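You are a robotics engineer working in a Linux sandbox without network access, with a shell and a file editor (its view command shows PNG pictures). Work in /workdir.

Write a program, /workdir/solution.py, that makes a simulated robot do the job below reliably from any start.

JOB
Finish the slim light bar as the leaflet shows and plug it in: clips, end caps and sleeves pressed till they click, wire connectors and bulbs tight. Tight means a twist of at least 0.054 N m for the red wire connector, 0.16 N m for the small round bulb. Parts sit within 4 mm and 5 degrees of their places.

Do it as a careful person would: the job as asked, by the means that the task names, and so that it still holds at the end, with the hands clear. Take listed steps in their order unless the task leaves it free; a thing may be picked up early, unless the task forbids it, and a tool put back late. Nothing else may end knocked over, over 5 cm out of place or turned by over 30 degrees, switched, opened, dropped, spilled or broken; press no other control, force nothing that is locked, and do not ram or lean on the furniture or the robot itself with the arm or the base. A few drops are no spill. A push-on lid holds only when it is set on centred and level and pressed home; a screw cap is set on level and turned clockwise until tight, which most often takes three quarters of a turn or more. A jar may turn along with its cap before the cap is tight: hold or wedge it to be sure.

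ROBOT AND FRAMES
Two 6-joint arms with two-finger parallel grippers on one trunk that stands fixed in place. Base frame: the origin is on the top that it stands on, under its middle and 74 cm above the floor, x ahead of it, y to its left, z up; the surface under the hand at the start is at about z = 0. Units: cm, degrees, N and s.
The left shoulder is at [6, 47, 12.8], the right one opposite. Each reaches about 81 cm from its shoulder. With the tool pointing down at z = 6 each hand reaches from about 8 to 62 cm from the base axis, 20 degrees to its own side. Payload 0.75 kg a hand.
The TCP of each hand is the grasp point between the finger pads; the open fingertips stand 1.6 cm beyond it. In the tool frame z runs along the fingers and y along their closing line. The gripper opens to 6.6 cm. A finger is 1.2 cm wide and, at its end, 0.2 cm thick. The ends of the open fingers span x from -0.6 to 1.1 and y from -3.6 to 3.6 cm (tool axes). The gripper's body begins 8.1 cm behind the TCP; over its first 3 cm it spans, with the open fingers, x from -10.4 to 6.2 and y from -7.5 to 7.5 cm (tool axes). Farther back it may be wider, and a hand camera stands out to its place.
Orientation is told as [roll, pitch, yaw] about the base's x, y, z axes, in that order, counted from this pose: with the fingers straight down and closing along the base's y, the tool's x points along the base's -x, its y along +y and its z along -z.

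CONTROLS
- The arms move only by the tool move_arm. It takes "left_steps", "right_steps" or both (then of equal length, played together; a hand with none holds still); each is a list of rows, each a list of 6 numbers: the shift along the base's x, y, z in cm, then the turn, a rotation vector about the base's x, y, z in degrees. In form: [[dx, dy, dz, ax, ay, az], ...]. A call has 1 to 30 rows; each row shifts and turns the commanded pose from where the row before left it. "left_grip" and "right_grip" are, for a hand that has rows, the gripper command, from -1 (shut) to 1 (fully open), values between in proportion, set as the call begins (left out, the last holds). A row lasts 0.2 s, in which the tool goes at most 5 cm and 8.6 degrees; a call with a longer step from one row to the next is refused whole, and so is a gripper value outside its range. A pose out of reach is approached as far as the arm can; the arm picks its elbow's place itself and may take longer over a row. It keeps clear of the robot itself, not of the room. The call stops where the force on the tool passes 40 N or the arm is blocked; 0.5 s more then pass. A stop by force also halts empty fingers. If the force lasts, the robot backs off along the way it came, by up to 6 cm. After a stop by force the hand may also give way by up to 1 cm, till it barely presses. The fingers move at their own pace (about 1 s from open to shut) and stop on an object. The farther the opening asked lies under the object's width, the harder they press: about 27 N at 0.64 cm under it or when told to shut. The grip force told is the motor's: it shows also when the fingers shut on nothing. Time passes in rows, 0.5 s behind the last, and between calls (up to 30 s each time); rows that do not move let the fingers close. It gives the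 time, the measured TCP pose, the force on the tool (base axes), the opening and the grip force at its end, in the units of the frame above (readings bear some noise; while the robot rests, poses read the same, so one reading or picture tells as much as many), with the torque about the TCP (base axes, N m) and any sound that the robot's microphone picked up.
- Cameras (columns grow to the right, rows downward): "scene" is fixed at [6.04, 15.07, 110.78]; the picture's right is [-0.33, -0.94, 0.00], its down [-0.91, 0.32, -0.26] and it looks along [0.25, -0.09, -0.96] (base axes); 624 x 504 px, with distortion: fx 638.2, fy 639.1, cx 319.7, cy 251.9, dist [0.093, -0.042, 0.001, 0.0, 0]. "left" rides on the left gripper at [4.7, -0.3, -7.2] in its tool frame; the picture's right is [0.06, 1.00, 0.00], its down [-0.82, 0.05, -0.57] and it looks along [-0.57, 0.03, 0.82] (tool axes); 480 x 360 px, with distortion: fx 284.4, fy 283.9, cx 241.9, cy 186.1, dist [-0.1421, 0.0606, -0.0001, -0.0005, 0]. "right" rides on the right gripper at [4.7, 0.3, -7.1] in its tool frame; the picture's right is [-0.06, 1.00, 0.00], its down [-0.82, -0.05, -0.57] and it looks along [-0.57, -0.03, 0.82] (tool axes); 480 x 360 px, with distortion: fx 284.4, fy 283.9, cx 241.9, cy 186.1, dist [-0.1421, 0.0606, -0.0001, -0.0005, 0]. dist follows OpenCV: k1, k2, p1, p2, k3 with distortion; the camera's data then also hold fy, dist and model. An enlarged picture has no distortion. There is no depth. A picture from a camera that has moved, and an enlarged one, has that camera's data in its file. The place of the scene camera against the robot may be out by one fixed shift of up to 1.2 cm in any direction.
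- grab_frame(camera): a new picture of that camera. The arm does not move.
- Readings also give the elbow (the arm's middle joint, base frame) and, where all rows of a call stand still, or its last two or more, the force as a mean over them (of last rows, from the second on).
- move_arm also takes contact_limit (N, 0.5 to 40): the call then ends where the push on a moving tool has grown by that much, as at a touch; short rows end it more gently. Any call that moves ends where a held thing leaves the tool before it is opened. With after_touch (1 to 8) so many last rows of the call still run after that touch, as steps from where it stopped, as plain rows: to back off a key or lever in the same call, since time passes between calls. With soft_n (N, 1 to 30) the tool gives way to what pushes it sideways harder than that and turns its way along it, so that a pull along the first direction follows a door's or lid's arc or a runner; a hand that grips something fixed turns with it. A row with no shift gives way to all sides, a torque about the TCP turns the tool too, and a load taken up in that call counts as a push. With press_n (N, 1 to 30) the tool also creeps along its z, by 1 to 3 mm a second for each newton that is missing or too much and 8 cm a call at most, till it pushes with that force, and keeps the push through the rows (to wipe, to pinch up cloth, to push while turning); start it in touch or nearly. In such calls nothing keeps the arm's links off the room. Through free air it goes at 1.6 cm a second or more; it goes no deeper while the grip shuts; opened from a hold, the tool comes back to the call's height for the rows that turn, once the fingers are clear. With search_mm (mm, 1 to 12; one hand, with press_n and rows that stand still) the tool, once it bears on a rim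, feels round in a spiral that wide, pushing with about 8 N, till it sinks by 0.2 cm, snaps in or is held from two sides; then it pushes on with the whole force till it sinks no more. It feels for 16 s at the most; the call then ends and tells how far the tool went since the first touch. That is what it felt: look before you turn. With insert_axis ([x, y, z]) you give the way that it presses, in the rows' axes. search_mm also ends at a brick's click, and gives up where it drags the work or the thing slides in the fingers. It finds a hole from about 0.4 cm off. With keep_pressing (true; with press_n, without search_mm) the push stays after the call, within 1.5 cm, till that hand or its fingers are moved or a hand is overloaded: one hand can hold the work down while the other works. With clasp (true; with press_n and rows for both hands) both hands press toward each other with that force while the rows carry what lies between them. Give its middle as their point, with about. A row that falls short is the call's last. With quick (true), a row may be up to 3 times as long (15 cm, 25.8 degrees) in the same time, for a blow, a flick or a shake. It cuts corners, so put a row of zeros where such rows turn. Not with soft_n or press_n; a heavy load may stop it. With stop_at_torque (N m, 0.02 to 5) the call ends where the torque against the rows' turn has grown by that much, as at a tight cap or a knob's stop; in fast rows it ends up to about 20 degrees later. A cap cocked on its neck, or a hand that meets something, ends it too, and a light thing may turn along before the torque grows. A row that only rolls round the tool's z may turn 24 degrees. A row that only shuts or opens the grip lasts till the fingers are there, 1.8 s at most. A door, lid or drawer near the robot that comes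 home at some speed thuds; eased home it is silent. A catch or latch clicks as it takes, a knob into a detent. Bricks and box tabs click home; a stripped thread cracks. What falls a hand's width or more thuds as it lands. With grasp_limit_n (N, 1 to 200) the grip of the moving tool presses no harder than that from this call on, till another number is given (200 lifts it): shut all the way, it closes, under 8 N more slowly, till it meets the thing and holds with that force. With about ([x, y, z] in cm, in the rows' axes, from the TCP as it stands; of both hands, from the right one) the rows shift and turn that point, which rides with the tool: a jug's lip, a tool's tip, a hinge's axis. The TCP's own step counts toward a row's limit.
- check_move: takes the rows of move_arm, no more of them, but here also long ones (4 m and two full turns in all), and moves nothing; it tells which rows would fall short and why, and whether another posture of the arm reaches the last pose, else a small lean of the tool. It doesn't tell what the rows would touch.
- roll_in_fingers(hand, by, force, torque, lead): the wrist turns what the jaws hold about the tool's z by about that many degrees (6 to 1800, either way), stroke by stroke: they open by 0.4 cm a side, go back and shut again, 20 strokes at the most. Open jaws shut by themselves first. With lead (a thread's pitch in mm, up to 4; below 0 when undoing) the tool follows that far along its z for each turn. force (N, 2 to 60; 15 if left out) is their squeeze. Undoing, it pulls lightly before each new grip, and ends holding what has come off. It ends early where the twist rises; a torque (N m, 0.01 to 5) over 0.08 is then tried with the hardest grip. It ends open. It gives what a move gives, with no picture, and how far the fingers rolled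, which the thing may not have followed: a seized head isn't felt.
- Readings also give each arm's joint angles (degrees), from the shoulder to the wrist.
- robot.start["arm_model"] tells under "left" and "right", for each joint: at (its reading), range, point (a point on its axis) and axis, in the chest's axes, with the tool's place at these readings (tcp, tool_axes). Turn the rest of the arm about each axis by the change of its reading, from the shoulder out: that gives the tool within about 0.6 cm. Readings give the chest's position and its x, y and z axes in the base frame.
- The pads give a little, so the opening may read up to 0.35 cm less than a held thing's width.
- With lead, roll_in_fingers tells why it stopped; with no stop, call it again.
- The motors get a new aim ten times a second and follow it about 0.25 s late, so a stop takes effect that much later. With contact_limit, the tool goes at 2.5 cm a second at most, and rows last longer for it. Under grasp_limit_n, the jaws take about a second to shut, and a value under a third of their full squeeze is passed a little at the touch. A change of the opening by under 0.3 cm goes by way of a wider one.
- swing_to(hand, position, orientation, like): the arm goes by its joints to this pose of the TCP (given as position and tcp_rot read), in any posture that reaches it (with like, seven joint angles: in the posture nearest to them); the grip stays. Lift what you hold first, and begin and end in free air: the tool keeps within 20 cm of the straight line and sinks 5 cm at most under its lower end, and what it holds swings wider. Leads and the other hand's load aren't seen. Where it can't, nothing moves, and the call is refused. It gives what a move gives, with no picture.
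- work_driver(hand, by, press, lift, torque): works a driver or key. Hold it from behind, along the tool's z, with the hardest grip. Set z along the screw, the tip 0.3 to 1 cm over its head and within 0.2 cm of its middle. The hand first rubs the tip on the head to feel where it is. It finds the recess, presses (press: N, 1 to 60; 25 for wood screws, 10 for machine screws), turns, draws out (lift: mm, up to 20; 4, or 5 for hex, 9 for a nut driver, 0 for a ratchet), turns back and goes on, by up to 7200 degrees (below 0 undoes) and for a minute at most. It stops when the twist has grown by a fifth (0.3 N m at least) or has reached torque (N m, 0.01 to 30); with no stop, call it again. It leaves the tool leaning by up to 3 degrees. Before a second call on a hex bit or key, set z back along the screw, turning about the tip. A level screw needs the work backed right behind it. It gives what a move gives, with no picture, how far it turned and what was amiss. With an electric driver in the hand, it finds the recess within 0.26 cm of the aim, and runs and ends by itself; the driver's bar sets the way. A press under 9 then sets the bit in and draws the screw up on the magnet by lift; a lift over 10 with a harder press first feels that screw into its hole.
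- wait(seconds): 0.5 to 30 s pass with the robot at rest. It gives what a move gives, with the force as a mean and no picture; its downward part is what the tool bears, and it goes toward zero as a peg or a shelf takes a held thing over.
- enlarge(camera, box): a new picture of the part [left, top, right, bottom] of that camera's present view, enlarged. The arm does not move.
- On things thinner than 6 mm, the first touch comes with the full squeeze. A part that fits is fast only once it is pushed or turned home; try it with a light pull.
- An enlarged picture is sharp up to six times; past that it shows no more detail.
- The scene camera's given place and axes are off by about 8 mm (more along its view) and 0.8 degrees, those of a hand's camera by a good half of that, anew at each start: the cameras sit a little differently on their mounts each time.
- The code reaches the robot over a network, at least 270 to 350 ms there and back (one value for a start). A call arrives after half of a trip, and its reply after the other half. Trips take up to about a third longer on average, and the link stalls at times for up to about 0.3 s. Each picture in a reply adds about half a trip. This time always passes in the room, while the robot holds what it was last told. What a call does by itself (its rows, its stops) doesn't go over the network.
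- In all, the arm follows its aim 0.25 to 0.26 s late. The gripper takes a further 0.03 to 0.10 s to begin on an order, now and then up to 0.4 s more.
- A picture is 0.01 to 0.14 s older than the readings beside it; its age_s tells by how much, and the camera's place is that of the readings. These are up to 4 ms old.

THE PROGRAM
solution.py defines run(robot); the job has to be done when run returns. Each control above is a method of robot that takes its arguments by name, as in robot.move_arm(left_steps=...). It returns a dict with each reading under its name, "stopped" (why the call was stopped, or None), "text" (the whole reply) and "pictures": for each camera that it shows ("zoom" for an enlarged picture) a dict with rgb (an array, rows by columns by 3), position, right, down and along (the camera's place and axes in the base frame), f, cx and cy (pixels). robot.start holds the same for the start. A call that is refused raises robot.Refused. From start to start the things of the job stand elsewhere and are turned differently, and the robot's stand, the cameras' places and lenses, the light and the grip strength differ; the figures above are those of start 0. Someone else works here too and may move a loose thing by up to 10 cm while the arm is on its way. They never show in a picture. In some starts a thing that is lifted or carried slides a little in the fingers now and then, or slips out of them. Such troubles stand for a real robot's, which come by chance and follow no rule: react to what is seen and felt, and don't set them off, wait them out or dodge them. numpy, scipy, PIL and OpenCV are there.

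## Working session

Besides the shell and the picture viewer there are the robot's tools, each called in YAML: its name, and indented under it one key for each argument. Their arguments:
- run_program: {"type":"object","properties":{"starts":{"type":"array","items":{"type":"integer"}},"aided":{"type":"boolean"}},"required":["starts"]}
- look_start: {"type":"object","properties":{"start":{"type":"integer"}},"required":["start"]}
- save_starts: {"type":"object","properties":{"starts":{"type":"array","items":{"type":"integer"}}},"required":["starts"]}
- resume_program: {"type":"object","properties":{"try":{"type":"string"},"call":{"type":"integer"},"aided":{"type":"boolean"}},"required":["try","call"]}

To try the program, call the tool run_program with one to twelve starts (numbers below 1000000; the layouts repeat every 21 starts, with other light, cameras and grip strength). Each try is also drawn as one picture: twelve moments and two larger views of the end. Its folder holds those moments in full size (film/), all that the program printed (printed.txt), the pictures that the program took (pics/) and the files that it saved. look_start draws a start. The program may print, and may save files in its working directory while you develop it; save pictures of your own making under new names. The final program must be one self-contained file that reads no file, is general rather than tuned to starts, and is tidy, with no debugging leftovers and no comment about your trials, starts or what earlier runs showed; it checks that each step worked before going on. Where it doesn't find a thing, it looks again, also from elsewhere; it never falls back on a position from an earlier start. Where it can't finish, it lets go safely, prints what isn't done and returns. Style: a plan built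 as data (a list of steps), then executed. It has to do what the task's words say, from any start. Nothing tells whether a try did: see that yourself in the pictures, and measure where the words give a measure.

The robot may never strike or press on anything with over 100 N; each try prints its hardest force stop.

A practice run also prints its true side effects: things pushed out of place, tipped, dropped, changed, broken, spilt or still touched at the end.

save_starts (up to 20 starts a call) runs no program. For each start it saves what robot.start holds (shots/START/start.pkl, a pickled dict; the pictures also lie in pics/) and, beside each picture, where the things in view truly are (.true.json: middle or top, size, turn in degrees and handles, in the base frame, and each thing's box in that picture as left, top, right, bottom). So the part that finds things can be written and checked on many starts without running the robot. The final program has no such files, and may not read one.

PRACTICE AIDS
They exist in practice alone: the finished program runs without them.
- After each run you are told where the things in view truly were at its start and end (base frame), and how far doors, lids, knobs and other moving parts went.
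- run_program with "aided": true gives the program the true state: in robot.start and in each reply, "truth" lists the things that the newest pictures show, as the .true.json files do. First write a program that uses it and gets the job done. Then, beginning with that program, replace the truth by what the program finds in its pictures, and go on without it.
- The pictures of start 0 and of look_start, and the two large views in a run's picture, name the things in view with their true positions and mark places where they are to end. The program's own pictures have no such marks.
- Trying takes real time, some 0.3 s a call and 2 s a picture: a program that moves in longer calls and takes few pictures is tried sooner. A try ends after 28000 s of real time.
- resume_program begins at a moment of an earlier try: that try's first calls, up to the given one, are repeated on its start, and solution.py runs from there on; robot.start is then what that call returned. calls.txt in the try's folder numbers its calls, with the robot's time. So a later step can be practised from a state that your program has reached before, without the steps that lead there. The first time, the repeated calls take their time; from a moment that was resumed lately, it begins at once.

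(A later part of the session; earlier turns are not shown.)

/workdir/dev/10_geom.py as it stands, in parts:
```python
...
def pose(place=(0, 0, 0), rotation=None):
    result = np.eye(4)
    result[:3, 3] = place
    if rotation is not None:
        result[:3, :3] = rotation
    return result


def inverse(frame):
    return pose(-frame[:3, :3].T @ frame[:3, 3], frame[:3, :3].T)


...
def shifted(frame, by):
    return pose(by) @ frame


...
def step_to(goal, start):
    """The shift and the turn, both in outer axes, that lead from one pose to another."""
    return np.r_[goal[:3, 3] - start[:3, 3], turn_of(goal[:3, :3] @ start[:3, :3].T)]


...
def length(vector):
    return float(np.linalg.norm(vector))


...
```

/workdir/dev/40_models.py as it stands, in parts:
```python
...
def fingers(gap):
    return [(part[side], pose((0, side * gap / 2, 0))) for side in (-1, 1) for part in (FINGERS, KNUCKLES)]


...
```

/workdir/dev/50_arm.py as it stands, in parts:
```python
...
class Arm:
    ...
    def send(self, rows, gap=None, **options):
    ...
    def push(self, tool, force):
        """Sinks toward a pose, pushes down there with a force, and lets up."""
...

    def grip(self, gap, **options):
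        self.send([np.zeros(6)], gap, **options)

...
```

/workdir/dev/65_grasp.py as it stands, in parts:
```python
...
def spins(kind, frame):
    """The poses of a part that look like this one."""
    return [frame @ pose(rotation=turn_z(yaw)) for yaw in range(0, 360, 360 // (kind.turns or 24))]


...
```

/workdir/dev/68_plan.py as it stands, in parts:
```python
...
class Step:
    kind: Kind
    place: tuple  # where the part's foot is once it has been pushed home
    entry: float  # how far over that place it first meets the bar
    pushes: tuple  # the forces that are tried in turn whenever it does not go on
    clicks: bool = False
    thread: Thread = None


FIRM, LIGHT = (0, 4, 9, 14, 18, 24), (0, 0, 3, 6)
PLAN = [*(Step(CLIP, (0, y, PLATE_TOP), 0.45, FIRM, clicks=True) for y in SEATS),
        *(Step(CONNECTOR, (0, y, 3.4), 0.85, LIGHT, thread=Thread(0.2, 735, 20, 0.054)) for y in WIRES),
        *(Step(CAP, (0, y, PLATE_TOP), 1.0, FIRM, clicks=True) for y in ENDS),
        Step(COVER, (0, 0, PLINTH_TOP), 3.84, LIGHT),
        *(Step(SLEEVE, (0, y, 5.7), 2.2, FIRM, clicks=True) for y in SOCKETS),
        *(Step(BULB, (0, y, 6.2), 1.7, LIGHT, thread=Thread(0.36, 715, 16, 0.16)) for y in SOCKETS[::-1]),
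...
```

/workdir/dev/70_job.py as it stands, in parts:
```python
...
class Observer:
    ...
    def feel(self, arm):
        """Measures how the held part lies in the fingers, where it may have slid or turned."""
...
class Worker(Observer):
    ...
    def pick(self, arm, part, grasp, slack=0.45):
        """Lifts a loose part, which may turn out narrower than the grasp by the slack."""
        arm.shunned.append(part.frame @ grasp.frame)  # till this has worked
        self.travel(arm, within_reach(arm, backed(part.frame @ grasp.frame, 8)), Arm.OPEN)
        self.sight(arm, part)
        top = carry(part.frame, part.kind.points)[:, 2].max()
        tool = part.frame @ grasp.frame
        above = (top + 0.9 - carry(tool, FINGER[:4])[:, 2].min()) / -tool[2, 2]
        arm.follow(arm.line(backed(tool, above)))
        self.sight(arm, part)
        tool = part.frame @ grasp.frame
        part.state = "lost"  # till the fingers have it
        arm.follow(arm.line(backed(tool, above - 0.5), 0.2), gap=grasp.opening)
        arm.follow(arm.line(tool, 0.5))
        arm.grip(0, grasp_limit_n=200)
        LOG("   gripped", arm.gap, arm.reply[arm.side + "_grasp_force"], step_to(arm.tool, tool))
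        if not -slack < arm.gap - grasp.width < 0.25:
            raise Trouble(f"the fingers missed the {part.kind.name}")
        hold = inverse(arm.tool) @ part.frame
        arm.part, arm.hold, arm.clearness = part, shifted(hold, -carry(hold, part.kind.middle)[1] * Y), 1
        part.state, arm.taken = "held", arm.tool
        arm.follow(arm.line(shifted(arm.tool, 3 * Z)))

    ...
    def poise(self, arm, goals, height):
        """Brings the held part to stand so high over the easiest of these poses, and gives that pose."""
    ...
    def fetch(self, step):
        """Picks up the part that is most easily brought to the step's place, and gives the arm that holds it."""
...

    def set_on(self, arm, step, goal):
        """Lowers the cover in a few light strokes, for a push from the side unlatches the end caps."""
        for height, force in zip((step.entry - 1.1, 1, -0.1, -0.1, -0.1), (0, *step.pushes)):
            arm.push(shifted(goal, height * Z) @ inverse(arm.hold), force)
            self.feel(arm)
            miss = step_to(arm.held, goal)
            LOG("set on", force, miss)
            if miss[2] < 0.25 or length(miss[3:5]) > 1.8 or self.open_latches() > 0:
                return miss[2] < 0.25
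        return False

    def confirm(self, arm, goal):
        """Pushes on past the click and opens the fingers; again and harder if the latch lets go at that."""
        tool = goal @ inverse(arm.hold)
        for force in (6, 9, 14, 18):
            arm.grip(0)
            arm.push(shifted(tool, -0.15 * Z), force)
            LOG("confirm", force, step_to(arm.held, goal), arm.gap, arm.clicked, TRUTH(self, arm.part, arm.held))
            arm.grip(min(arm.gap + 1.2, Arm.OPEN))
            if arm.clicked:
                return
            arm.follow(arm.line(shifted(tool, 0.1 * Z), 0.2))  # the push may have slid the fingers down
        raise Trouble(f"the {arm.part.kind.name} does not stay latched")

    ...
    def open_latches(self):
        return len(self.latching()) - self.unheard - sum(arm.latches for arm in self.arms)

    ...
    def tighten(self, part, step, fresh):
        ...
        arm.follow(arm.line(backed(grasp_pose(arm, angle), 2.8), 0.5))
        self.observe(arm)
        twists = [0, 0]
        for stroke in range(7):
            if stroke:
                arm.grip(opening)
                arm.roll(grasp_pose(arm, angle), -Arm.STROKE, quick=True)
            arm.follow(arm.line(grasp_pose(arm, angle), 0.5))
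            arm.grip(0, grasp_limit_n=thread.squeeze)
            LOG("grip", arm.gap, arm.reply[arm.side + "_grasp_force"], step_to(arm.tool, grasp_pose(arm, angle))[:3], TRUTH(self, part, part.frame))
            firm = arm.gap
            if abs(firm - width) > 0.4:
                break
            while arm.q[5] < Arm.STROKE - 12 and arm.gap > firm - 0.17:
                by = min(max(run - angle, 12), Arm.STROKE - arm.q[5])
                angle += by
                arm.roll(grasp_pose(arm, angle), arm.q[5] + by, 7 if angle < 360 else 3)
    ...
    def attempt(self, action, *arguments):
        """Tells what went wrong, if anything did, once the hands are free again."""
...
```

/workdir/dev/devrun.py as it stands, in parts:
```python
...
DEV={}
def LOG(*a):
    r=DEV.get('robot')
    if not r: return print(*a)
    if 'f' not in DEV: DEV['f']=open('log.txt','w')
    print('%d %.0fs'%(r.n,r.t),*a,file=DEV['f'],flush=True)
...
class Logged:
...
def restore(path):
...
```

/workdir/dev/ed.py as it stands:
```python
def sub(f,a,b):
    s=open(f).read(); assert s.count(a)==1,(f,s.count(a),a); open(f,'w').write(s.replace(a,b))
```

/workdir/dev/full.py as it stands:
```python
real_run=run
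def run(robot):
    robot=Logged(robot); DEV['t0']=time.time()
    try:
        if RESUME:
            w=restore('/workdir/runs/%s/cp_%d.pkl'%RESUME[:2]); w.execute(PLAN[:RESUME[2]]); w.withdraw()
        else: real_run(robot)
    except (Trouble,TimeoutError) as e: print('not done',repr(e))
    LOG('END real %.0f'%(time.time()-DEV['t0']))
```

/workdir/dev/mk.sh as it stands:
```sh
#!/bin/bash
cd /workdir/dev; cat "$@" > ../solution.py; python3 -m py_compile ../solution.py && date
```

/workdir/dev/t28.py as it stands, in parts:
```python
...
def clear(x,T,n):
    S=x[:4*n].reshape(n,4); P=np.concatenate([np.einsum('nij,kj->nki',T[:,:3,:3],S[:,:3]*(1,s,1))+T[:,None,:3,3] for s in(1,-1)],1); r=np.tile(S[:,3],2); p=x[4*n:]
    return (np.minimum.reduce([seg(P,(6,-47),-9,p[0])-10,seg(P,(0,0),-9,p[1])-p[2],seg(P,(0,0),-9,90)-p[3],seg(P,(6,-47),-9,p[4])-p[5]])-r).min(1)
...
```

resume_program:
  try: "048_start34"
  call: 278
  aided: true

```text
start 34: the program ran to its end; ended at 756 s after 57 calls; force stops 0; side effects: vb cover is still touched; picture: runs/049_start34/film.png
truly, at the start (base frame, cm): brass cover middle [25.8, -1.5, 2.7], turned -90.0 degrees; yellow cord clip middle [14.2, 27.4, 1.0], turned 56.0 degrees; red wire connector middle [19.9, 22.4, 1.2], turned 137.0 degrees; black end cap middle [21.6, 42.4, 1.8], turned -44.0 degrees; yellow cord clip middle [33.8, 29.1, 1.9], turned 1.0 degrees; red wire connector middle [52.9, 30.4, 1.2], turned -115.0 degrees; black end cap middle [53.2, -31.1, 2.3], turned 140.0 degrees; brass sleeve middle [44.4, -8.3, 2.0], turned -100.0 degrees; small round bulb middle [47.6, 13.2, 4.9], turned 93.0 degrees; brass sleeve middle [45.8, -15.2, 2.0], turned -90.0 degrees; small round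 bulb middle [39.3, 40.6, 4.0], turned 124.0 degrees; brass sleeve middle [45.8, -23.5, 2.0], turned -90.0 degrees; small round bulb middle [54.5, 37.6, 4.0], turned 116.0 degrees; brass sleeve middle [45.8, -31.8, 2.0], turned -90.0 degrees; small round bulb middle [44.0, 3.3, 4.9], turned 104.0 degrees; light bar plug middle [23.6, -32.9, 1.7], turned 180.0 degrees
truly, at the end (base frame, cm): brass cover middle [25.8, -1.2, 2.7], turned -90.0 degrees; red wire connector middle [35.8, 10.0, 4.2], turned 63.0 degrees; black end cap middle [35.8, 22.7, 4.1], turned -90.0 degrees; yellow cord clip middle [35.8, -1.5, 3.3], turned -90.0 degrees; black end cap middle [35.8, -25.6, 4.1], turned -90.0 degrees; brass sleeve middle [44.4, -8.3, 2.0], turned -100.0 degrees; small round bulb middle [47.6, 13.2, 4.9], turned 93.0 degrees; brass sleeve middle [45.8, -15.2, 2.0], turned -90.0 degrees; small round bulb middle [39.3, 40.6, 4.0], turned 124.0 degrees; brass sleeve middle [45.8, -23.5, 2.0], turned -90.0 degrees; small round bulb middle [54.5, 37.6, 4.0], turned 116.0 degrees; brass sleeve middle [45.8, -31.8, 2.0], turned -90.0 degrees; small round bulb middle [44.0, 3.3, 4.9], turned 104.0 degrees; light bar plug middle [23.6, -32.9, 1.7], turned -180.0 degrees; light bar kit board middle [36.3, -3.5, 1.2], turned -90.0 degrees; slim light bar middle [35.8, -5.9, 4.4], turned -90.0 degrees
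```

```bash
cd /workdir/runs; grep -v -E "  bar |follow" 049_start34/log.txt | cut -c1-170
```

```text
278 0s route cover [-9.98 -0.02  2.74] R0(2)
280 671s    sight 0.87 [-0.01  0.03 -0.04  0.12 -0.04 -0.09] true-est [-0.01 -0.01 -0.01] yaw -90.0/-0.0 tilt 0.0/0.1
282 674s    sight 0.85 [-0.    0.01  0.02 -0.09 -0.03  0.  ] true-est [-0.01 -0.02 -0.02] yaw -90.0/-0.0 tilt 0.0/0.1
285 682s    gripped 5.75 22.8 [ 0.    0.05  0.08  0.09 -0.03  0.21]
287 684s    feel narrow 0.87 wide 0.86 [-0.02 -0.02  0.    0.55 -0.23 -0.02]
287 684s    feel 0.87/184/0.4 [-0.02 -0.01  0.    0.34 -0.23 -0.01] true-est [-0.01  0.01 -0.09] yaw -90.0/0.1 tilt 1.0/0.6
287 684s poise 0.1 [-9.99  0.02  0.92 -0.09  0.07 -0.01]
289 688s    feel 0.86/183/0.2 [-0.   -0.01  0.    0.2  -0.   -0.  ] true-est [-0.07 -0.05 -0.04] yaw -90.0/-0.1 tilt 1.0/0.2
291 691s    feel 0.86/184/0.2 [-0.   -0.01 -0.    0.16 -0.01 -0.01] true-est [-0.03 -0.05 -0.05] yaw -90.0/0.1 tilt 0.0/0.2
293 694s    feel 0.85/181/0.0 [ 0.    0.   -0.   -0.01  0.01  0.01] true-est [-0.05 -0.02 -0.  ] yaw -90.0/-0.3 tilt 1.0/0.2
295 699s limit 10 5.79 9.8
296 699s    feel 0.85/181/0.0 [ 0. -0.  0. -0.  0.  0.] true-est [-0.06 -0.05 -0.05] yaw -90.0/-0.4 tilt 1.0/0.2
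299 703s    feel 0.85/180/0.1 [ 0.    0.    0.   -0.06 -0.    0.  ] true-est [-0.02  0.04 -0.09] yaw -90.0/-0.3 tilt 1.0/0.8
299 703s    at [-0.01  0.03  0.46 -0.33  0.65 -0.28]
301 707s limit 6 5.79 6.4
302 707s    feel 0.84/180/0.0 [ 0.   -0.   -0.    0.01  0.    0.  ] true-est [-0.04 -0.03 -0.09] yaw -90.0/-0.3 tilt 1.0/0.8
305 712s    feel 0.85/181/0.0 [-0.    0.    0.   -0.04 -0.   -0.  ] true-est [-0.07 -0.04 -0.03] yaw -90.0/-0.1 tilt 1.0/1.1
305 712s    at [-0.07  0.11  0.51 -0.31  0.97 -0.13]
307 716s limit 4 5.79 5.1
308 716s    feel 0.85/180/0.0 [ 0.    0.    0.   -0.01  0.01  0.  ] true-est [ 0.02  0.04 -0.12] yaw -90.0/-0.2 tilt 1.0/1.1
311 721s    feel 0.85/181/0.0 [ 0.  0. -0. -0.  0.  0.] true-est [-0.   -0.02 -0.09] yaw -90.0/-0.1 tilt 1.0/1.0
311 721s    at [-0.03  0.09  0.46 -0.35  0.81 -0.06]
313 724s limit 3 5.79 4.3
314 724s    feel 0.85/181/0.0 [ 0.  0.  0. -0. -0. -0.] true-est [ 0.   -0.04 -0.06] yaw -90.0/-0.0 tilt 1.0/1.0
317 729s    feel 0.85/181/0.0 [-0.   -0.    0.    0.02 -0.    0.  ] true-est [-0.06 -0.04 -0.09] yaw -90.0/0.1 tilt 1.0/1.0
317 729s    at [ 0.02  0.12  0.56 -0.22  0.88  0.1 ]
319 733s limit 2 5.79 2.2
320 733s    feel 0.84/177/4.0 [-0.01 -0.    0.48  0.05 -0.24 -0.18] true-est [-0.06 -0.05 -0.16] yaw -90.0/0.3 tilt 1.0/0.8
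323 738s    feel narrow 0.71 wide 0.84 [ 0.04 -0.01  0.44 -0.01  0.64  0.17]
323 738s    feel 0.84/177/0.0 [ 0.04 -0.    0.44 -0.03  0.64  0.17] true-est [-0.08  0.03 -0.11] yaw -90.0/-0.2 tilt 0.0/0.9
323 738s    at [ 0.04  0.24  0.08 -0.17  0.81 -0.14]
325 742s limit 1.5 5.79 2.4
326 742s    feel 0.85/178/0.0 [ 0.   -0.    0.   -0.    0.05 -0.01] true-est [-0.11  0.01 -0.07] yaw -90.0/-0.1 tilt 0.0/0.9
329 747s    feel narrow 0.65 wide 0.85 [ 0.01 -0.01  0.27  0.22  0.21 -0.11]
329 747s    feel 0.85/178/0.1 [ 0.01 -0.01  0.27  0.27  0.21 -0.11] true-est [ 0.    0.03 -0.09] yaw -90.0/-0.0 tilt 0.0/0.5
329 747s    at [ 0.08  0.35  0.07 -0.09  0.36 -0.01]
331 751s limit 1 5.8 3.4
332 751s    feel 0.85/178/0.0 [ 0.    0.    0.    0.01  0.01 -0.  ] true-est [-0.02 -0.07 -0.06] yaw -90.0/-0.0 tilt 0.0/0.4
335 756s    feel 0.85/179/0.3 [-0.   -0.    0.03  0.    0.05  0.02] true-est [-0.1  -0.04 -0.05] yaw -90.0/-0.1 tilt 0.0/0.4
335 756s    at [ 0.09  0.31  0.03 -0.1   0.26 -0.05]
```

```bash
cd /workdir/dev; cat > e20.py <<'E'
def run(robot):
    robot=Logged(robot); DEV['t0']=time.time()
    w=restore('/workdir/runs/048_start34/cp_6.pkl')
    step=PLAN[6]
    arm=w.fetch(step)
    for n,off in ((3,-.3),(3,.3),(4,-.3),(4,.3),(6,-.3),(6,.3),(9,-.3),(9,.3)):
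        for k in range(3):
            goal=w.poise(arm,spins(step.kind, pose(step.place)), step.entry + 0.3)
            arm.grip(0,grasp_limit_n=n); LOG('limit',n,off,arm.gap,arm.reply[arm.side+'_grasp_force'])
            ok=True
            for h,d in ((2.9,0),(2.2,off),(1,off),(0,off)):
                arm.push(shifted(goal,h*Z+d*Y)@inverse(arm.hold),0); w.feel(arm); miss=step_to(arm.held,goal)
                LOG('   at',h,miss,w.open_latches())
                if length(miss[3:5])>1.8 or w.open_latches(): ok=False; break
            if w.open_latches(): return
            arm.push(shifted(goal,(step.entry+1.5)*Z)@inverse(arm.hold),0); w.feel(arm)
            arm.grip(0,grasp_limit_n=200)
            if w.open_latches(): return
            if ok: break
E
./mk.sh [0-9]*.py devrun.py e20.py
```

```text
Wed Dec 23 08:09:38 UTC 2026
```

resume_program:
  try: "048_start34"
  call: 278
  aided: true

```text
start 34: the program crashed; ended at 689 s after 10 calls; force stops 0; side effects: none; picture: runs/050_start34/film.png
truly, at the start (base frame, cm): brass cover middle [25.8, -1.5, 2.7], turned -90.0 degrees; yellow cord clip middle [14.2, 27.4, 1.0], turned 56.0 degrees; red wire connector middle [19.9, 22.4, 1.2], turned 137.0 degrees; black end cap middle [21.6, 42.4, 1.8], turned -44.0 degrees; yellow cord clip middle [33.8, 29.1, 1.9], turned 1.0 degrees; red wire connector middle [52.9, 30.4, 1.2], turned -115.0 degrees; black end cap middle [53.2, -31.1, 2.3], turned 140.0 degrees; brass sleeve middle [44.4, -8.3, 2.0], turned -100.0 degrees; small round bulb middle [47.6, 13.2, 4.9], turned 93.0 degrees; brass sleeve middle [45.8, -15.2, 2.0], turned -90.0 degrees; small round bulb middle [39.3, 40.6, 4.0], turned 124.0 degrees; brass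 sleeve middle [45.8, -23.5, 2.0], turned -90.0 degrees; small round bulb middle [54.5, 37.6, 4.0], turned 116.0 degrees; brass sleeve middle [45.8, -31.8, 2.0], turned -90.0 degrees; small round bulb middle [44.0, 3.3, 4.9], turned 104.0 degrees; light bar plug middle [23.6, -32.9, 1.7], turned 180.0 degrees
truly, at the end (base frame, cm): brass cover middle [25.7, -1.7, 2.7], turned -90.0 degrees; yellow cord clip middle [35.8, -22.7, 3.3], turned 90.0 degrees; red wire connector middle [35.8, 10.0, 4.2], turned 63.0 degrees; black end cap middle [35.8, 22.7, 4.1], turned -90.0 degrees; yellow cord clip middle [35.8, -1.5, 3.3], turned -90.0 degrees; black end cap middle [35.8, -25.6, 4.1], turned -90.0 degrees; brass sleeve middle [44.4, -8.3, 2.0], turned -100.0 degrees; small round bulb middle [47.6, 13.2, 4.9], turned 93.0 degrees; brass sleeve middle [45.8, -15.2, 2.0], turned -90.0 degrees; small round bulb middle [39.3, 40.6, 4.0], turned 124.0 degrees; brass sleeve middle [45.8, -23.5, 2.0], turned -90.0 degrees; small round bulb middle [54.5, 37.6, 4.0], turned 116.0 degrees; small round bulb middle [44.0, 3.3, 4.9], turned 104.0 degrees; light bar plug middle [23.6, -32.9, 1.7], turned 180.0 degrees; slim light bar middle [35.8, -5.9, 4.4], turned -90.0 degrees; light bar kit board middle [36.3, -3.5, 1.2], turned -90.0 degrees
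Traceback (most recent call last):
  File "solution.py", line 2007, in run
    goal=w.poise(arm,spins(step.kind, pose(step.place)), step.entry + 0.3)
  File "solution.py", line 1611, in poise
    self.travel(arm, shifted(goal, (height + 2) * Z) @ inverse(arm.hold))
    ~~~~~~~~~~~^^^^^^^^^^^^^^^^^^^^^^^^^^^^^^^^^^^^^^^^^^^^^^^^^^^^^^^^^^
  File "solution.py", line 1446, in travel
    arm.follow(way_to(arm, Relief(self.table.model()), goal), gap=gap)
    ~~~~~~~~~~^^^^^^^^^^^^^^^^^^^^^^^^^^^^^^^^^^^^^^^^^^^^^^^^^^^^^^^^
  File "solution.py", line 880, in follow
    self.command(aims + aims[-1:] * 2 + [end + self.sag(end)], **options)
    ~~~~~~~~~~~~^^^^^^^^^^^^^^^^^^^^^^^^^^^^^^^^^^^^^^^^^^^^^^^^^^^^^^^^^
  File "solution.py", line 866, in command
    self.send(rows[first:first + 30], **options)
    ~~~~~~~~~^^^^^^^^^^^^^^^^^^^^^^^^^^^^^^^^^^^
  File "solution.py", line 854, in send
    raise Trouble(f"the {self.side} arm did not finish a move: {reason}")
<run_path>.Trouble: the right arm did not finish a move: stopped in row 11 (right hand): the held thing left the tool; the commanded pose is now the measured one
```

```bash
cd /workdir/runs; grep -v -E "  bar |follow|narrow" 050_start34/log.txt | cut -c1-170
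```

```text
278 0s route cover [-9.98 -0.02  2.74] R0(2)
280 671s    sight 0.86 [-0.01  0.03 -0.04  0.12 -0.03 -0.09] true-est [-0.01 -0.01 -0.  ] yaw -90.0/-0.0 tilt 0.0/0.1
282 674s    sight 0.84 [ 0.    0.01  0.02 -0.11 -0.09 -0.02] true-est [-0.01 -0.03 -0.02] yaw -90.0/-0.0 tilt 0.0/0.1
285 682s    gripped 5.75 22.9 [-0.02 -0.04  0.16 -0.01 -0.02  0.13]
287 684s    feel 0.85/182/0.3 [-0.   -0.01 -0.02  0.27 -0.22 -0.05] true-est [-0.02 -0.05 -0.01] yaw -90.0/-0.0 tilt 1.0/0.6
287 684s poise 0.2 [0.   0.   2.09 0.   0.   0.  ]
288 689s       >> move_arm {'stopped': 'stopped in row 11 (right hand): the held thing left the tool; the commanded pose is now the measured one'}
```

```bash
cd /workdir/dev; cat > e20.py <<'E'
def run(robot):
    robot=Logged(robot); DEV['t0']=time.time()
    w=restore('/workdir/runs/048_start34/cp_6.pkl')
    step=PLAN[6]; todo=[(3,-.3),(3,.3),(4,-.3),(4,.3),(6,-.3),(6,.3),(9,-.3),(9,.3)]
    def go():
      arm=w.fetch(step)
      while todo:
        n,off=todo[0]
        for k in range(3):
            goal=w.poise(arm,spins(step.kind, pose(step.place)), step.entry + 0.3)
            arm.grip(0,grasp_limit_n=n); LOG('limit',n,off,arm.gap,arm.reply[arm.side+'_grasp_force'])
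            ok=True
            for h,d in ((2.9,0),(2.2,off),(1,off),(0,off)):
                arm.push(shifted(goal,h*Z+d*Y)@inverse(arm.hold),0); w.feel(arm); miss=step_to(arm.held,goal)
                LOG('   at',h,miss,w.open_latches())
                if length(miss[3:5])>1.8 or w.open_latches(): ok=False; break
            if w.open_latches(): todo.clear(); return
            arm.push(shifted(goal,(step.entry+1.5)*Z)@inverse(arm.hold),0); w.feel(arm)
            arm.grip(0,grasp_limit_n=200)
            if w.open_latches(): todo.clear(); return
            if ok: break
        todo.pop(0)
    for _ in range(4):
        if todo: w.attempt(go)
E
./mk.sh [0-9]*.py devrun.py e20.py
```

```text
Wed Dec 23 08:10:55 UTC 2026
```

resume_program:
  try: "048_start34"
  call: 278
  aided: true

```text
start 34: the program ran to its end; ended at 731 s after 34 calls; force stops 0; side effects: vb cover is still touched; picture: runs/051_start34/film.png
truly, at the start (base frame, cm): brass cover middle [25.8, -1.5, 2.7], turned -90.0 degrees; yellow cord clip middle [14.2, 27.4, 1.0], turned 56.0 degrees; red wire connector middle [19.9, 22.4, 1.2], turned 137.0 degrees; black end cap middle [21.6, 42.4, 1.8], turned -44.0 degrees; yellow cord clip middle [33.8, 29.1, 1.9], turned 1.0 degrees; red wire connector middle [52.9, 30.4, 1.2], turned -115.0 degrees; black end cap middle [53.2, -31.1, 2.3], turned 140.0 degrees; brass sleeve middle [44.4, -8.3, 2.0], turned -100.0 degrees; small round bulb middle [47.6, 13.2, 4.9], turned 93.0 degrees; brass sleeve middle [45.8, -15.2, 2.0], turned -90.0 degrees; small round bulb middle [39.3, 40.6, 4.0], turned 124.0 degrees; brass sleeve middle [45.8, -23.5, 2.0], turned -90.0 degrees; small round bulb middle [54.5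, 37.6, 4.0], turned 116.0 degrees; brass sleeve middle [45.8, -31.8, 2.0], turned -90.0 degrees; small round bulb middle [44.0, 3.3, 4.9], turned 104.0 degrees; light bar plug middle [23.6, -32.9, 1.7], turned 180.0 degrees
truly, at the end (base frame, cm): brass cover middle [35.7, -1.7, 5.8], turned -90.0 degrees; black end cap middle [35.8, 22.7, 4.1], turned -90.0 degrees; black end cap middle [35.8, -25.7, 4.1], turned -90.0 degrees; brass sleeve middle [44.4, -8.3, 2.0], turned -100.0 degrees; small round bulb middle [47.6, 13.2, 4.9], turned 93.0 degrees; brass sleeve middle [45.8, -15.2, 2.0], turned -90.0 degrees; small round bulb middle [39.3, 40.6, 4.0], turned 124.0 degrees; brass sleeve middle [45.8, -23.5, 2.0], turned -90.0 degrees; small round bulb middle [54.5, 37.6, 4.0], turned 116.0 degrees; brass sleeve middle [45.8, -31.8, 2.0], turned -90.0 degrees; small round bulb middle [44.0, 3.3, 4.9], turned 104.0 degrees; light bar plug middle [23.6, -32.9, 1.7], turned 180.0 degrees; light bar kit board middle [36.3, -3.5, 1.2], turned -90.0 degrees; slim light bar middle [35.8, -5.9, 4.4], turned -90.0 degrees; light bar leaflet middle [63.6, -0.9, 13.3], turned -90.0 degrees; light bar cord middle [29.2, -34.4, 1.6]
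```

```bash
cd /workdir/runs; grep -v -E "  bar |follow|narrow" 051_start34/log.txt | cut -c1-170
```

```text
278 0s route cover [-9.98 -0.02  2.74] R0(2)
280 671s    sight 0.87 [-0.01  0.03 -0.04  0.08  0.   -0.08] true-est [-0.01 -0.01 -0.01] yaw -90.0/0.0 tilt 0.0/0.2
282 674s    sight 0.85 [ 0.    0.02  0.02 -0.06 -0.07 -0.04] true-est [-0.01 -0.03 -0.02] yaw -90.0/-0.0 tilt 0.0/0.1
285 682s    gripped 5.75 22.9 [-0.05 -0.09  0.21  0.12 -0.12  0.  ]
287 684s    feel 0.85/184/0.5 [ 0.01 -0.02 -0.03  0.37 -0.15 -0.11] true-est [-0.09 -0.02  0.02] yaw -90.0/-0.0 tilt 1.0/0.7
287 684s poise 0.2 [0.   0.   2.09 0.   0.   0.  ]
289 690s    feel 0.87/188/0.5 [ 0.   -0.02  0.    0.42 -0.03  0.01] true-est [ 0.02  0.01 -0.03] yaw -90.0/0.2 tilt 1.0/0.3
291 692s    feel 0.87/188/0.1 [-0.   -0.    0.    0.1   0.   -0.01] true-est [-0.   -0.02  0.  ] yaw -90.0/-0.0 tilt 1.0/0.1
293 695s    feel 0.87/186/0.0 [-0.   -0.   -0.    0.02 -0.01 -0.  ] true-est [-0.02 -0.03  0.01] yaw -90.0/0.2 tilt 1.0/0.2
294 698s limit 3 -0.3 5.78 2.6
296 700s    feel 0.85/185/0.7 [ 0.03 -0.    0.05  0.07  0.99  0.1 ] true-est [ 0.   -0.06 -0.01] yaw -90.0/-0.3 tilt 1.0/0.9
296 700s    at 2.9 [ 0.   -0.07  3.12 -0.89 -0.1  -0.32] 0
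298 704s    feel 0.86/177/0.0 [0.08 0.   0.16 0.06 2.79 0.05] true-est [-0.03 -0.   -0.05] yaw -90.0/0.1 tilt 3.0/2.6
298 704s    at 2.2 [-0.17 -0.18  2.06 -2.58 -0.02  0.08] 0
300 710s    feel 0.82/186/0.3 [-0.05 -0.01  0.01  0.12 -0.18 -0.05] true-est [-0.04 -0.05 -0.02] yaw -90.0/-0.3 tilt 1.0/0.1
301 712s poise 0.2 [0.   0.   2.09 0.   0.   0.  ]
303 715s    feel 0.80/182/0.1 [ 0.   -0.    0.    0.08  0.01 -0.01] true-est [-0.02 -0.06  0.02] yaw -90.0/0.1 tilt 1.0/0.2
305 718s    feel 0.80/182/0.2 [ 0.   -0.01 -0.    0.2  -0.01  0.  ] true-est [-0.06 -0.06 -0.08] yaw -90.0/0.0 tilt 1.0/0.3
307 721s    feel 0.81/183/0.1 [ 0.   -0.    0.    0.07 -0.   -0.01] true-est [-0.03 -0.06 -0.05] yaw -90.0/0.2 tilt 1.0/0.2
308 723s limit 3 -0.3 5.81 3.1
310 726s    feel 0.80/180/0.2 [ 0.    0.    0.01 -0.07  0.08  0.01] true-est [-0.02  0.03 -0.06] yaw -90.0/-0.3 tilt 1.0/0.1
310 726s    at 2.9 [ 0.02  0.07  3.17  0.14 -0.06 -0.31] 0
311 730s       >> move_arm {'heard': 'pop'}
312 730s    feel 0.83/152/1.7 [ 0.13  0.02  0.17 -0.44  1.51  0.06] true-est [-0.09  0.1   0.06] yaw -90.0/-0.1 tilt 2.0/1.5
312 730s    at 2.2 [-0.02 -0.34  1.85 -1.46  0.43 -0.06] 1
```

```bash
cd /workdir/dev; cat 30_fit.py
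```

```text
# ---------------------------------------------------------------- pictures and edge fitting

class Picture:
    """A camera picture. Points are told in the camera's axes: right, down, along."""

    def __init__(self, data):
        self.rgb = np.asarray(data["rgb"], np.float32)
        self.size = np.array(self.rgb.shape[1::-1])
        self.focus = np.array([data["f"], data.get("fy", data["f"])])
        self.centre = np.array([data["cx"], data["cy"]]) - 0.5
        self.dist = np.array(data.get("dist", np.zeros(5)), float)
        axes = np.column_stack([data["right"], data["down"], data["along"]])
        self.told = pose(data["position"], Rotation.from_matrix(axes).as_matrix())
        self.smooth = cv2.GaussianBlur(self.rgb, (0, 0), 0.7)
        self.screens = []  # a model of what stands before this camera: fingers, a held part
        self.camera = self.told  # its pose in the frame that it is used in
        self.tints = None  # the chroma of the table's wood and of the board, as this camera sees them
        self.fields = {}

    def project(self, points):
        x, y = np.moveaxis(points[..., :2] / np.maximum(points[..., 2:], 0.5), -1, 0)
        k1, k2, p1, p2, k3 = self.dist
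        r2 = np.minimum(x * x + y * y, 2.0)
        gain = 1 + r2 * (k1 + r2 * (k2 + r2 * k3))
        bent = np.stack([x * gain + 2 * p1 * x * y + p2 * (r2 + 2 * x * x),
                         y * gain + 2 * p2 * x * y + p1 * (r2 + 2 * y * y)], -1)
        return bent * self.focus + self.centre

    def rays(self, pixels):
        flat = (np.asarray(pixels, float).reshape(-1, 1, 2) - self.centre) / self.focus
        flat = cv2.undistortPoints(flat, np.eye(3), self.dist).reshape(-1, 2)
        return np.c_[flat, np.ones(len(flat))]

    def shows(self, points, border=3):
        pixels = self.project(points)
        return (points[..., 2] > 1) & np.all((pixels > border) & (pixels < self.size - 1 - border), -1)

    def covered(self, model, in_camera, margin=0):
        """The pixels that the solids of a model cover."""
        mask = np.zeros(self.size[::-1], np.uint8)
        for solid, frame in model:
            points = carry(in_camera @ frame, solid.skin)
            points = points[(points[:, 2] > 0.5) & (np.linalg.norm(points[:, :2], axis=1) < 1.41 * points[:, 2])]
            if len(points):
                cv2.fillConvexPoly(mask, cv2.convexHull(self.project(points).round().astype(np.int32)), 1)
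        return cv2.dilate(mask, np.ones((2 * margin + 1,) * 2)) > 0

    def clear(self):
        """1 where nothing stands right before the camera."""
        if self.fields.get("screens") is not self.screens:
            self.fields.update(screens=self.screens, clear=1 - np.float32(self.covered(self.screens, np.eye(4), 5)))
        return self.fields["clear"]

    def sees(self, point, others=()):
        own = carry(inverse(self.camera), [point])
        return bool(self.shows(own, 8)[0] and not hidden(self.screens, own, np.zeros(3), 0.1)[0]
                    and not hidden(others, np.array([point]), self.camera[:3, 3])[0])

    def chroma(self):
        level = np.log(self.smooth + 4)
        return level[..., [0, 2]] - level[..., [1]]

    def colour(self, name):
        """How surely each pixel has this colour, judged against those of the bare wood and board."""
        if name not in self.fields:
            wood, board = self.tints
            red, blue = np.moveaxis((self.chroma() - wood) * 0.4 / length(board - wood), -1, 0)
            yellow = np.minimum(-0.72 * red - 0.69 * blue - 0.05, 0.2 - red) / 0.04
            measure = {"red": np.minimum(red - 0.2, blue + 0.4 * red + 0.05) / 0.08,
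                       "yellow": yellow,
                       "brass": np.maximum(yellow, (self.smooth[..., 1] - 244) / 6),
                       "bare": (0.09 - np.minimum(np.hypot(red, blue), np.hypot(red + 0.28, blue - 0.29))) / 0.04,
                       "grey": (0.085 - np.hypot(red + 0.135, blue - 0.205)) / 0.04}[name]
            self.fields[name] = np.clip(measure + 0.5, 0, 1).astype(np.float32)
        return self.fields[name]

    def directions(self, blur):
        """Edge directions as doubled angles, so that texture cancels out when they are blurred."""
        if 0 not in self.fields:
            gx, gy = (cv2.Sobel(self.smooth, cv2.CV_32F, *d) / 8 for d in ((1, 0), (0, 1)))
            level = cv2.GaussianBlur(self.rgb.mean(2), (0, 0), 2) + 25
            power = (gx * gx + gy * gy).sum(2) + (0.045 * level) ** 2
            self.fields[0] = np.dstack([(gx * gx - gy * gy).sum(2), 2 * (gx * gy).sum(2)]) / power[..., None]
        if blur not in self.fields:
            self.fields[blur] = cv2.GaussianBlur(self.fields[0], (0, 0), blur) * math.hypot(1, blur / 1.5)
        return self.fields[blur]


def sampled(image, pixels):
    return cv2.remap(image, pixels.astype(np.float32), None, cv2.INTER_LINEAR, borderMode=cv2.BORDER_REPLICATE)


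class Outline:
    """The edges of a model that one picture shows, as points with tangents in the model's frame."""

    def __init__(self, picture, model, in_camera, others=(), spacing=4, border=3):
        self.picture = picture
        eye = inverse(in_camera)[:3, 3]
        rows = [np.zeros((0, 12))]
        for solid, frame in model:
            if solid.weight > 0:
                own_eye = carry(inverse(frame), eye)
                reach = np.clip(length(own_eye - solid.centre), 4, abs(own_eye[2]) + 10)
                for points, tangents, outer in solid.edges(own_eye, spacing * reach / picture.focus[0]):
                    points = carry(frame, points)
                    rows.append(np.c_[points, tangents @ frame[:3, :3].T, points - carry(frame, solid.centre),
                                      np.tile([outer, solid.weight, len(rows)], (len(points), 1))])
        rows = np.vstack(rows)
        rows = rows[picture.shows(carry(in_camera, rows[:, :3]), border)]
        rows = rows[~hidden(picture.screens, carry(in_camera, rows[:, :3]), np.zeros(3), 0.05)]
        rows = rows[~hidden(model, rows[:, :3], eye)]
        rows = rows[~hidden(others, rows[:, :3], eye)]
        self.points, self.tangents, self.outward = rows[:, :3], rows[:, 3:6], rows[:, 6:9]
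        self.outer = rows[:, 9] > 0
        self.edge = rows[:, 11].astype(int)
        self.weights = rows[:, 10] / np.sqrt(1 + np.bincount(self.edge)[self.edge] / 25)

    def linearised(self, in_camera, basis):
        """Pixels, outward edge normals, and how the pixels move with each column of the basis."""
        def at(points):
            return self.picture.project(carry(in_camera, points))
        pixels = at(self.points)
        normals = unit(at(self.points + 0.01 * self.tangents) - pixels) @ np.array([[0, 1], [-1, 0]])
        normals *= np.where(((at(self.points + 0.01 * unit(self.outward)) - pixels) * normals).sum(1) < 0, -1, 1)[:, None]
        rates = [(at(self.points + 1e-3 * (b[:3] + np.cross(np.radians(b[3:]), self.points))) - pixels) * 1e3
                 for b in basis.T]
        return pixels, normals, np.stack(rates, -1)

    def nearest_edges(self, pixels, normals, reach, colour=None):
        """For each point, the distance along its normal to the likeliest edge, and that edge's strength."""
        steps = np.arange(-2.5 * reach - 2, 2.5 * reach + 2.1, 0.5)
        line = pixels[:, None] + steps[None, :, None] * normals[:, None]
        side = normals[:, None, ::-1] * (1.2, -1.2)
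        profile = sum(sampled(self.picture.smooth, line + k * side) for k in (-1, 0, 1)) / 3
        slope = np.linalg.norm(profile[:, 2:] - profile[:, :-2], axis=2)
        before, here, after = slope[:, :-2], slope[:, 1:-1], slope[:, 2:]
        place = steps[2:-2] + 0.25 * (after - before) / np.maximum(2 * here - before - after, 1e-3)
        strength = here ** 2 / (here ** 2 + (0.045 * (profile[:, 2:-2].mean(2) + 25)) ** 2)
        strength *= (here >= before) & (here > after)
        if colour is not None:
            mask = self.picture.colour(colour)
            inside, outside = (sampled(mask, line[:, 2:-2] + k * normals[:, None]) for k in (-2.5, 2.5))
            strength *= np.where(self.outer[:, None], 0.15 + 0.85 * inside * (1 - 0.7 * outside), 0.3 + 0.7 * inside)
        best = (strength * np.exp(-0.5 * np.minimum(np.abs(place / reach), 9) ** 2)).argmax(1)
        rows = np.arange(len(pixels))
        return np.clip(place[rows, best], steps[0], steps[-1]), strength[rows, best]


@dataclass
class Fit:
    frame: np.ndarray  # the model's pose
    extent: float  # a weighted count of the edge points that should show
    support: float  # the same of those that were found
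    information: np.ndarray  # what the edges tell of a small motion in the model's frame
    strain: float = 0.0  # how far it lies from the guess, in standard deviations

    @property
    def quality(self):
        return self.support / max(self.extent, 1e-9)


def refine(sights, model, guess, basis, start, reaches, others=(), colour=None):
    """Pulls the model onto the nearest edges. The pose is guess @ motion(basis @ x), x about 1 in size."""
    x = np.array(start, float)
    for index, reach in enumerate(reaches):
        frame = guess @ motion(basis @ x)
        if index % 3 == 0:
            around = moved(others, inverse(frame))
            outlines = [Outline(picture, model, inverse(camera) @ frame, around) for picture, camera in sights]
        parts = []
        for outline, (_, camera) in zip(outlines, sights):
            if len(outline.points):
                pixels, normals, rates = outline.linearised(inverse(camera) @ frame, np.eye(6))
                offsets, strengths = outline.nearest_edges(pixels, normals, reach, colour)
                parts.append(np.c_[np.einsum("ni,nik->nk", normals, rates), offsets, strengths, outline.weights])
        if not parts:
            return Fit(guess, 0, 0, np.zeros((6, 6)))
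        parts = np.vstack(parts)
        slopes, offsets, strengths, weights = parts[:, :6], parts[:, 6], parts[:, 7], parts[:, 8]
        rates, step = slopes @ basis, np.zeros(len(x))
        for _ in range(4):
            trust = 0.5 * weights * strengths / (1 + ((offsets - rates @ step) / (0.8 * reach)) ** 2) ** 2
            normal = rates.T @ (rates * trust[:, None]) + np.eye(len(x))
            step = np.linalg.solve(normal, rates.T @ (trust * offsets) - x)
        x += step
    support = float(weights @ (strengths * np.exp(-0.5 * (offsets - rates @ step) ** 2)))
    return Fit(guess @ motion(basis @ x), weights.sum(), support, slopes.T @ (slopes * trust[:, None]), length(x))


def search(sights, model, guess, basis, others=(), count=3):
    """Tries many poses against blurred edges, ever finer, and gives the best few that differ."""
    random = np.random.default_rng(0)
    views = []
    for picture, camera in sights:
        outline = Outline(picture, model, inverse(camera) @ guess, moved(others, inverse(guess)), border=-10)
        if len(outline.points):
            pick = random.choice(len(outline.points), 250, p=outline.weights / outline.weights.sum())
            pixels, normals, rates = (a[pick] for a in outline.linearised(inverse(camera) @ guess, basis))
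            doubled = np.c_[normals[:, 0] ** 2 - normals[:, 1] ** 2, 2 * normals.prod(1)]
            views.append((picture, pixels, rates, doubled))
    if not views:
        return []
    rates = np.vstack([view[2].reshape(-1, basis.shape[1]) for view in views])
    power, axes = np.linalg.eigh(rates.T @ rates / len(rates))
    spread = np.sqrt(np.maximum(power, 1e-9))  # pixels for each unit of x, along these axes
    xs = random.normal(size=(4000, len(power))) * 1.2
    blur = float(np.clip(round(spread.max() / 4), 2, 6))
    while True:
        score = -0.002 * (xs ** 2).sum(1)
        for picture, pixels, rates, doubled in views:
            spots = pixels + (xs @ rates.reshape(-1, len(power)).T).reshape(len(xs), -1, 2)
            score += np.einsum("hnk,nk->h", sampled(picture.directions(blur), spots), doubled) / len(pixels)
        best = []
        for x in xs[np.argsort(-score)[:300]]:
            if len(best) < 25 and all(length((x - b) @ axes * spread) > 0.7 * blur for b in best):
                best.append(x)
        if blur < 1.5:
            return best[:count]
        noise = random.normal(size=(len(best), 1500 // len(best), len(power))) * np.minimum(0.6 * blur / spread, 0.6)
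        noise[:, 0] = 0
        xs = (np.array(best)[:, None] + noise @ axes.T).reshape(-1, len(power))
        blur = round(blur * 0.7, 1)


def fit_model(sights, model, guess, basis, others=(), colour=None, count=3):
    """Finds the model near the guess. Each sight is a picture with its camera's pose."""
    starts = [np.zeros(basis.shape[1])] + (search(sights, model, guess, basis, others, count) if count else [])
    fits = [refine(sights, model, guess, basis, x, (3, 2.5, 2, 1.5, 1.2, 1), others, colour) for x in starts]
    best = max(fits, key=lambda fit: fit.quality - 0.002 * fit.strain ** 2)
    x = np.linalg.lstsq(basis, six_of(inverse(guess) @ best.frame), rcond=None)[0]
    return refine(sights, model, guess, basis, x, (1.5, 1, 1), others, colour)
```

```bash
cd /workdir/dev; python3 - <<'E'
from ed import sub
sub('50_arm.py','''    def grip(self, gap, **options):
        self.send([np.zeros(6)], gap, **options)''','''    def grip(self, gap, squeeze=200):
        self.send([np.zeros(6)], gap, grasp_limit_n=squeeze)''')
sub('70_job.py','arm.grip(0, grasp_limit_n=200)','arm.grip(0)')
sub('70_job.py','arm.grip(0, grasp_limit_n=thread.squeeze)','arm.grip(0, thread.squeeze)')
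s=open('70_job.py').read()
a=s.index('    def set_on('); b=s.index('    def confirm(')
s=s[:a]+'''    def set_on(self, arm, step, goal):
        """Leads the cover in between the end caps and over the sockets, then lets it slide down in the fingers.

        Steered all the way down, it would press on an end cap from the side and unlatch it.
        """
        for height in (step.entry - 1.1, 1.5):
            arm.push(shifted(goal, height * Z) @ inverse(arm.hold), 0)
            self.feel(arm)
            miss = step_to(arm.held, goal)
            LOG("set on", miss)
            if length(miss[3:5]) > 1.8 or self.open_latches() > 0:
                return False
        arm.grip(0, 1)
        arm.hold, arm.clearness = inverse(arm.tool) @ shifted(arm.held, -miss[2] / 2 * Z), 1
        self.feel(arm)
        LOG("slid", step_to(arm.held, goal), arm.gap)
        if (arm.held - goal)[2, 3] < 0.25:
            return True
        arm.grip(0)
        return False

'''+s[b:]
open('70_job.py','w').write(s)
sub('68_plan.py','    pushes: tuple  # the forces','    pushes: tuple = ()  # the forces')
sub('68_plan.py','3.84, LIGHT)','3.84)')
E
echo "RESUME=('048_start34',6,7)" > res.py; ./mk.sh [0-9]*.py devrun.py res.py full.py
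```

```text
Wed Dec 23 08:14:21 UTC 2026
```

resume_program:
  try: "048_start34"
  call: 278
  aided: true

```text
start 34: the program ran to its end; ended at 984 s after 162 calls; force stops 0; side effects: none; picture: runs/052_start34/film.png
truly, at the start (base frame, cm): brass cover middle [25.8, -1.5, 2.7], turned -90.0 degrees; yellow cord clip middle [14.2, 27.4, 1.0], turned 56.0 degrees; red wire connector middle [19.9, 22.4, 1.2], turned 137.0 degrees; black end cap middle [21.6, 42.4, 1.8], turned -44.0 degrees; yellow cord clip middle [33.8, 29.1, 1.9], turned 1.0 degrees; red wire connector middle [52.9, 30.4, 1.2], turned -115.0 degrees; black end cap middle [53.2, -31.1, 2.3], turned 140.0 degrees; brass sleeve middle [44.4, -8.3, 2.0], turned -100.0 degrees; small round bulb middle [47.6, 13.2, 4.9], turned 93.0 degrees; brass sleeve middle [45.8, -15.2, 2.0], turned -90.0 degrees; small round bulb middle [39.3, 40.6, 4.0], turned 124.0 degrees; brass sleeve middle [45.8, -23.5, 2.0], turned -90.0 degrees; small round bulb middle [54.5, 37.6, 4.0], turned 116.0 degrees; brass sleeve middle [45.8, -31.8, 2.0], turned -90.0 degrees; small round bulb middle [44.0, 3.3, 4.9], turned 104.0 degrees; light bar plug middle [23.6, -32.9, 1.7], turned 180.0 degrees
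truly, at the end (base frame, cm): brass cover middle [25.0, -2.3, 2.7], turned -90.0 degrees; yellow cord clip middle [35.8, -22.7, 3.3], turned 90.0 degrees; red wire connector middle [35.8, 10.0, 4.2], turned 63.0 degrees; black end cap middle [35.8, 22.7, 4.1], turned -90.0 degrees; yellow cord clip middle [35.8, -1.5, 3.3], turned -90.0 degrees; red wire connector middle [35.8, -13.0, 4.2], turned -97.0 degrees; black end cap middle [35.8, -25.6, 4.1], turned -90.0 degrees; brass sleeve middle [44.4, -8.3, 2.0], turned -100.0 degrees; small round bulb middle [47.6, 13.2, 4.9], turned 93.0 degrees; brass sleeve middle [45.8, -15.2, 2.0], turned -90.0 degrees; small round bulb middle [39.3, 40.6, 4.0], turned 124.0 degrees; brass sleeve middle [45.8, -23.5, 2.0], turned -90.0 degrees; small round bulb middle [54.5, 37.6, 4.0], turned 116.0 degrees; brass sleeve middle [45.8, -31.8, 2.0], turned -90.0 degrees; small round bulb middle [44.0, 3.3, 4.9], turned 104.0 degrees; light bar plug middle [23.6, -32.9, 1.7], turned 180.0 degrees
not done Trouble(Trouble('the cover lies badly in the fingers'))
```

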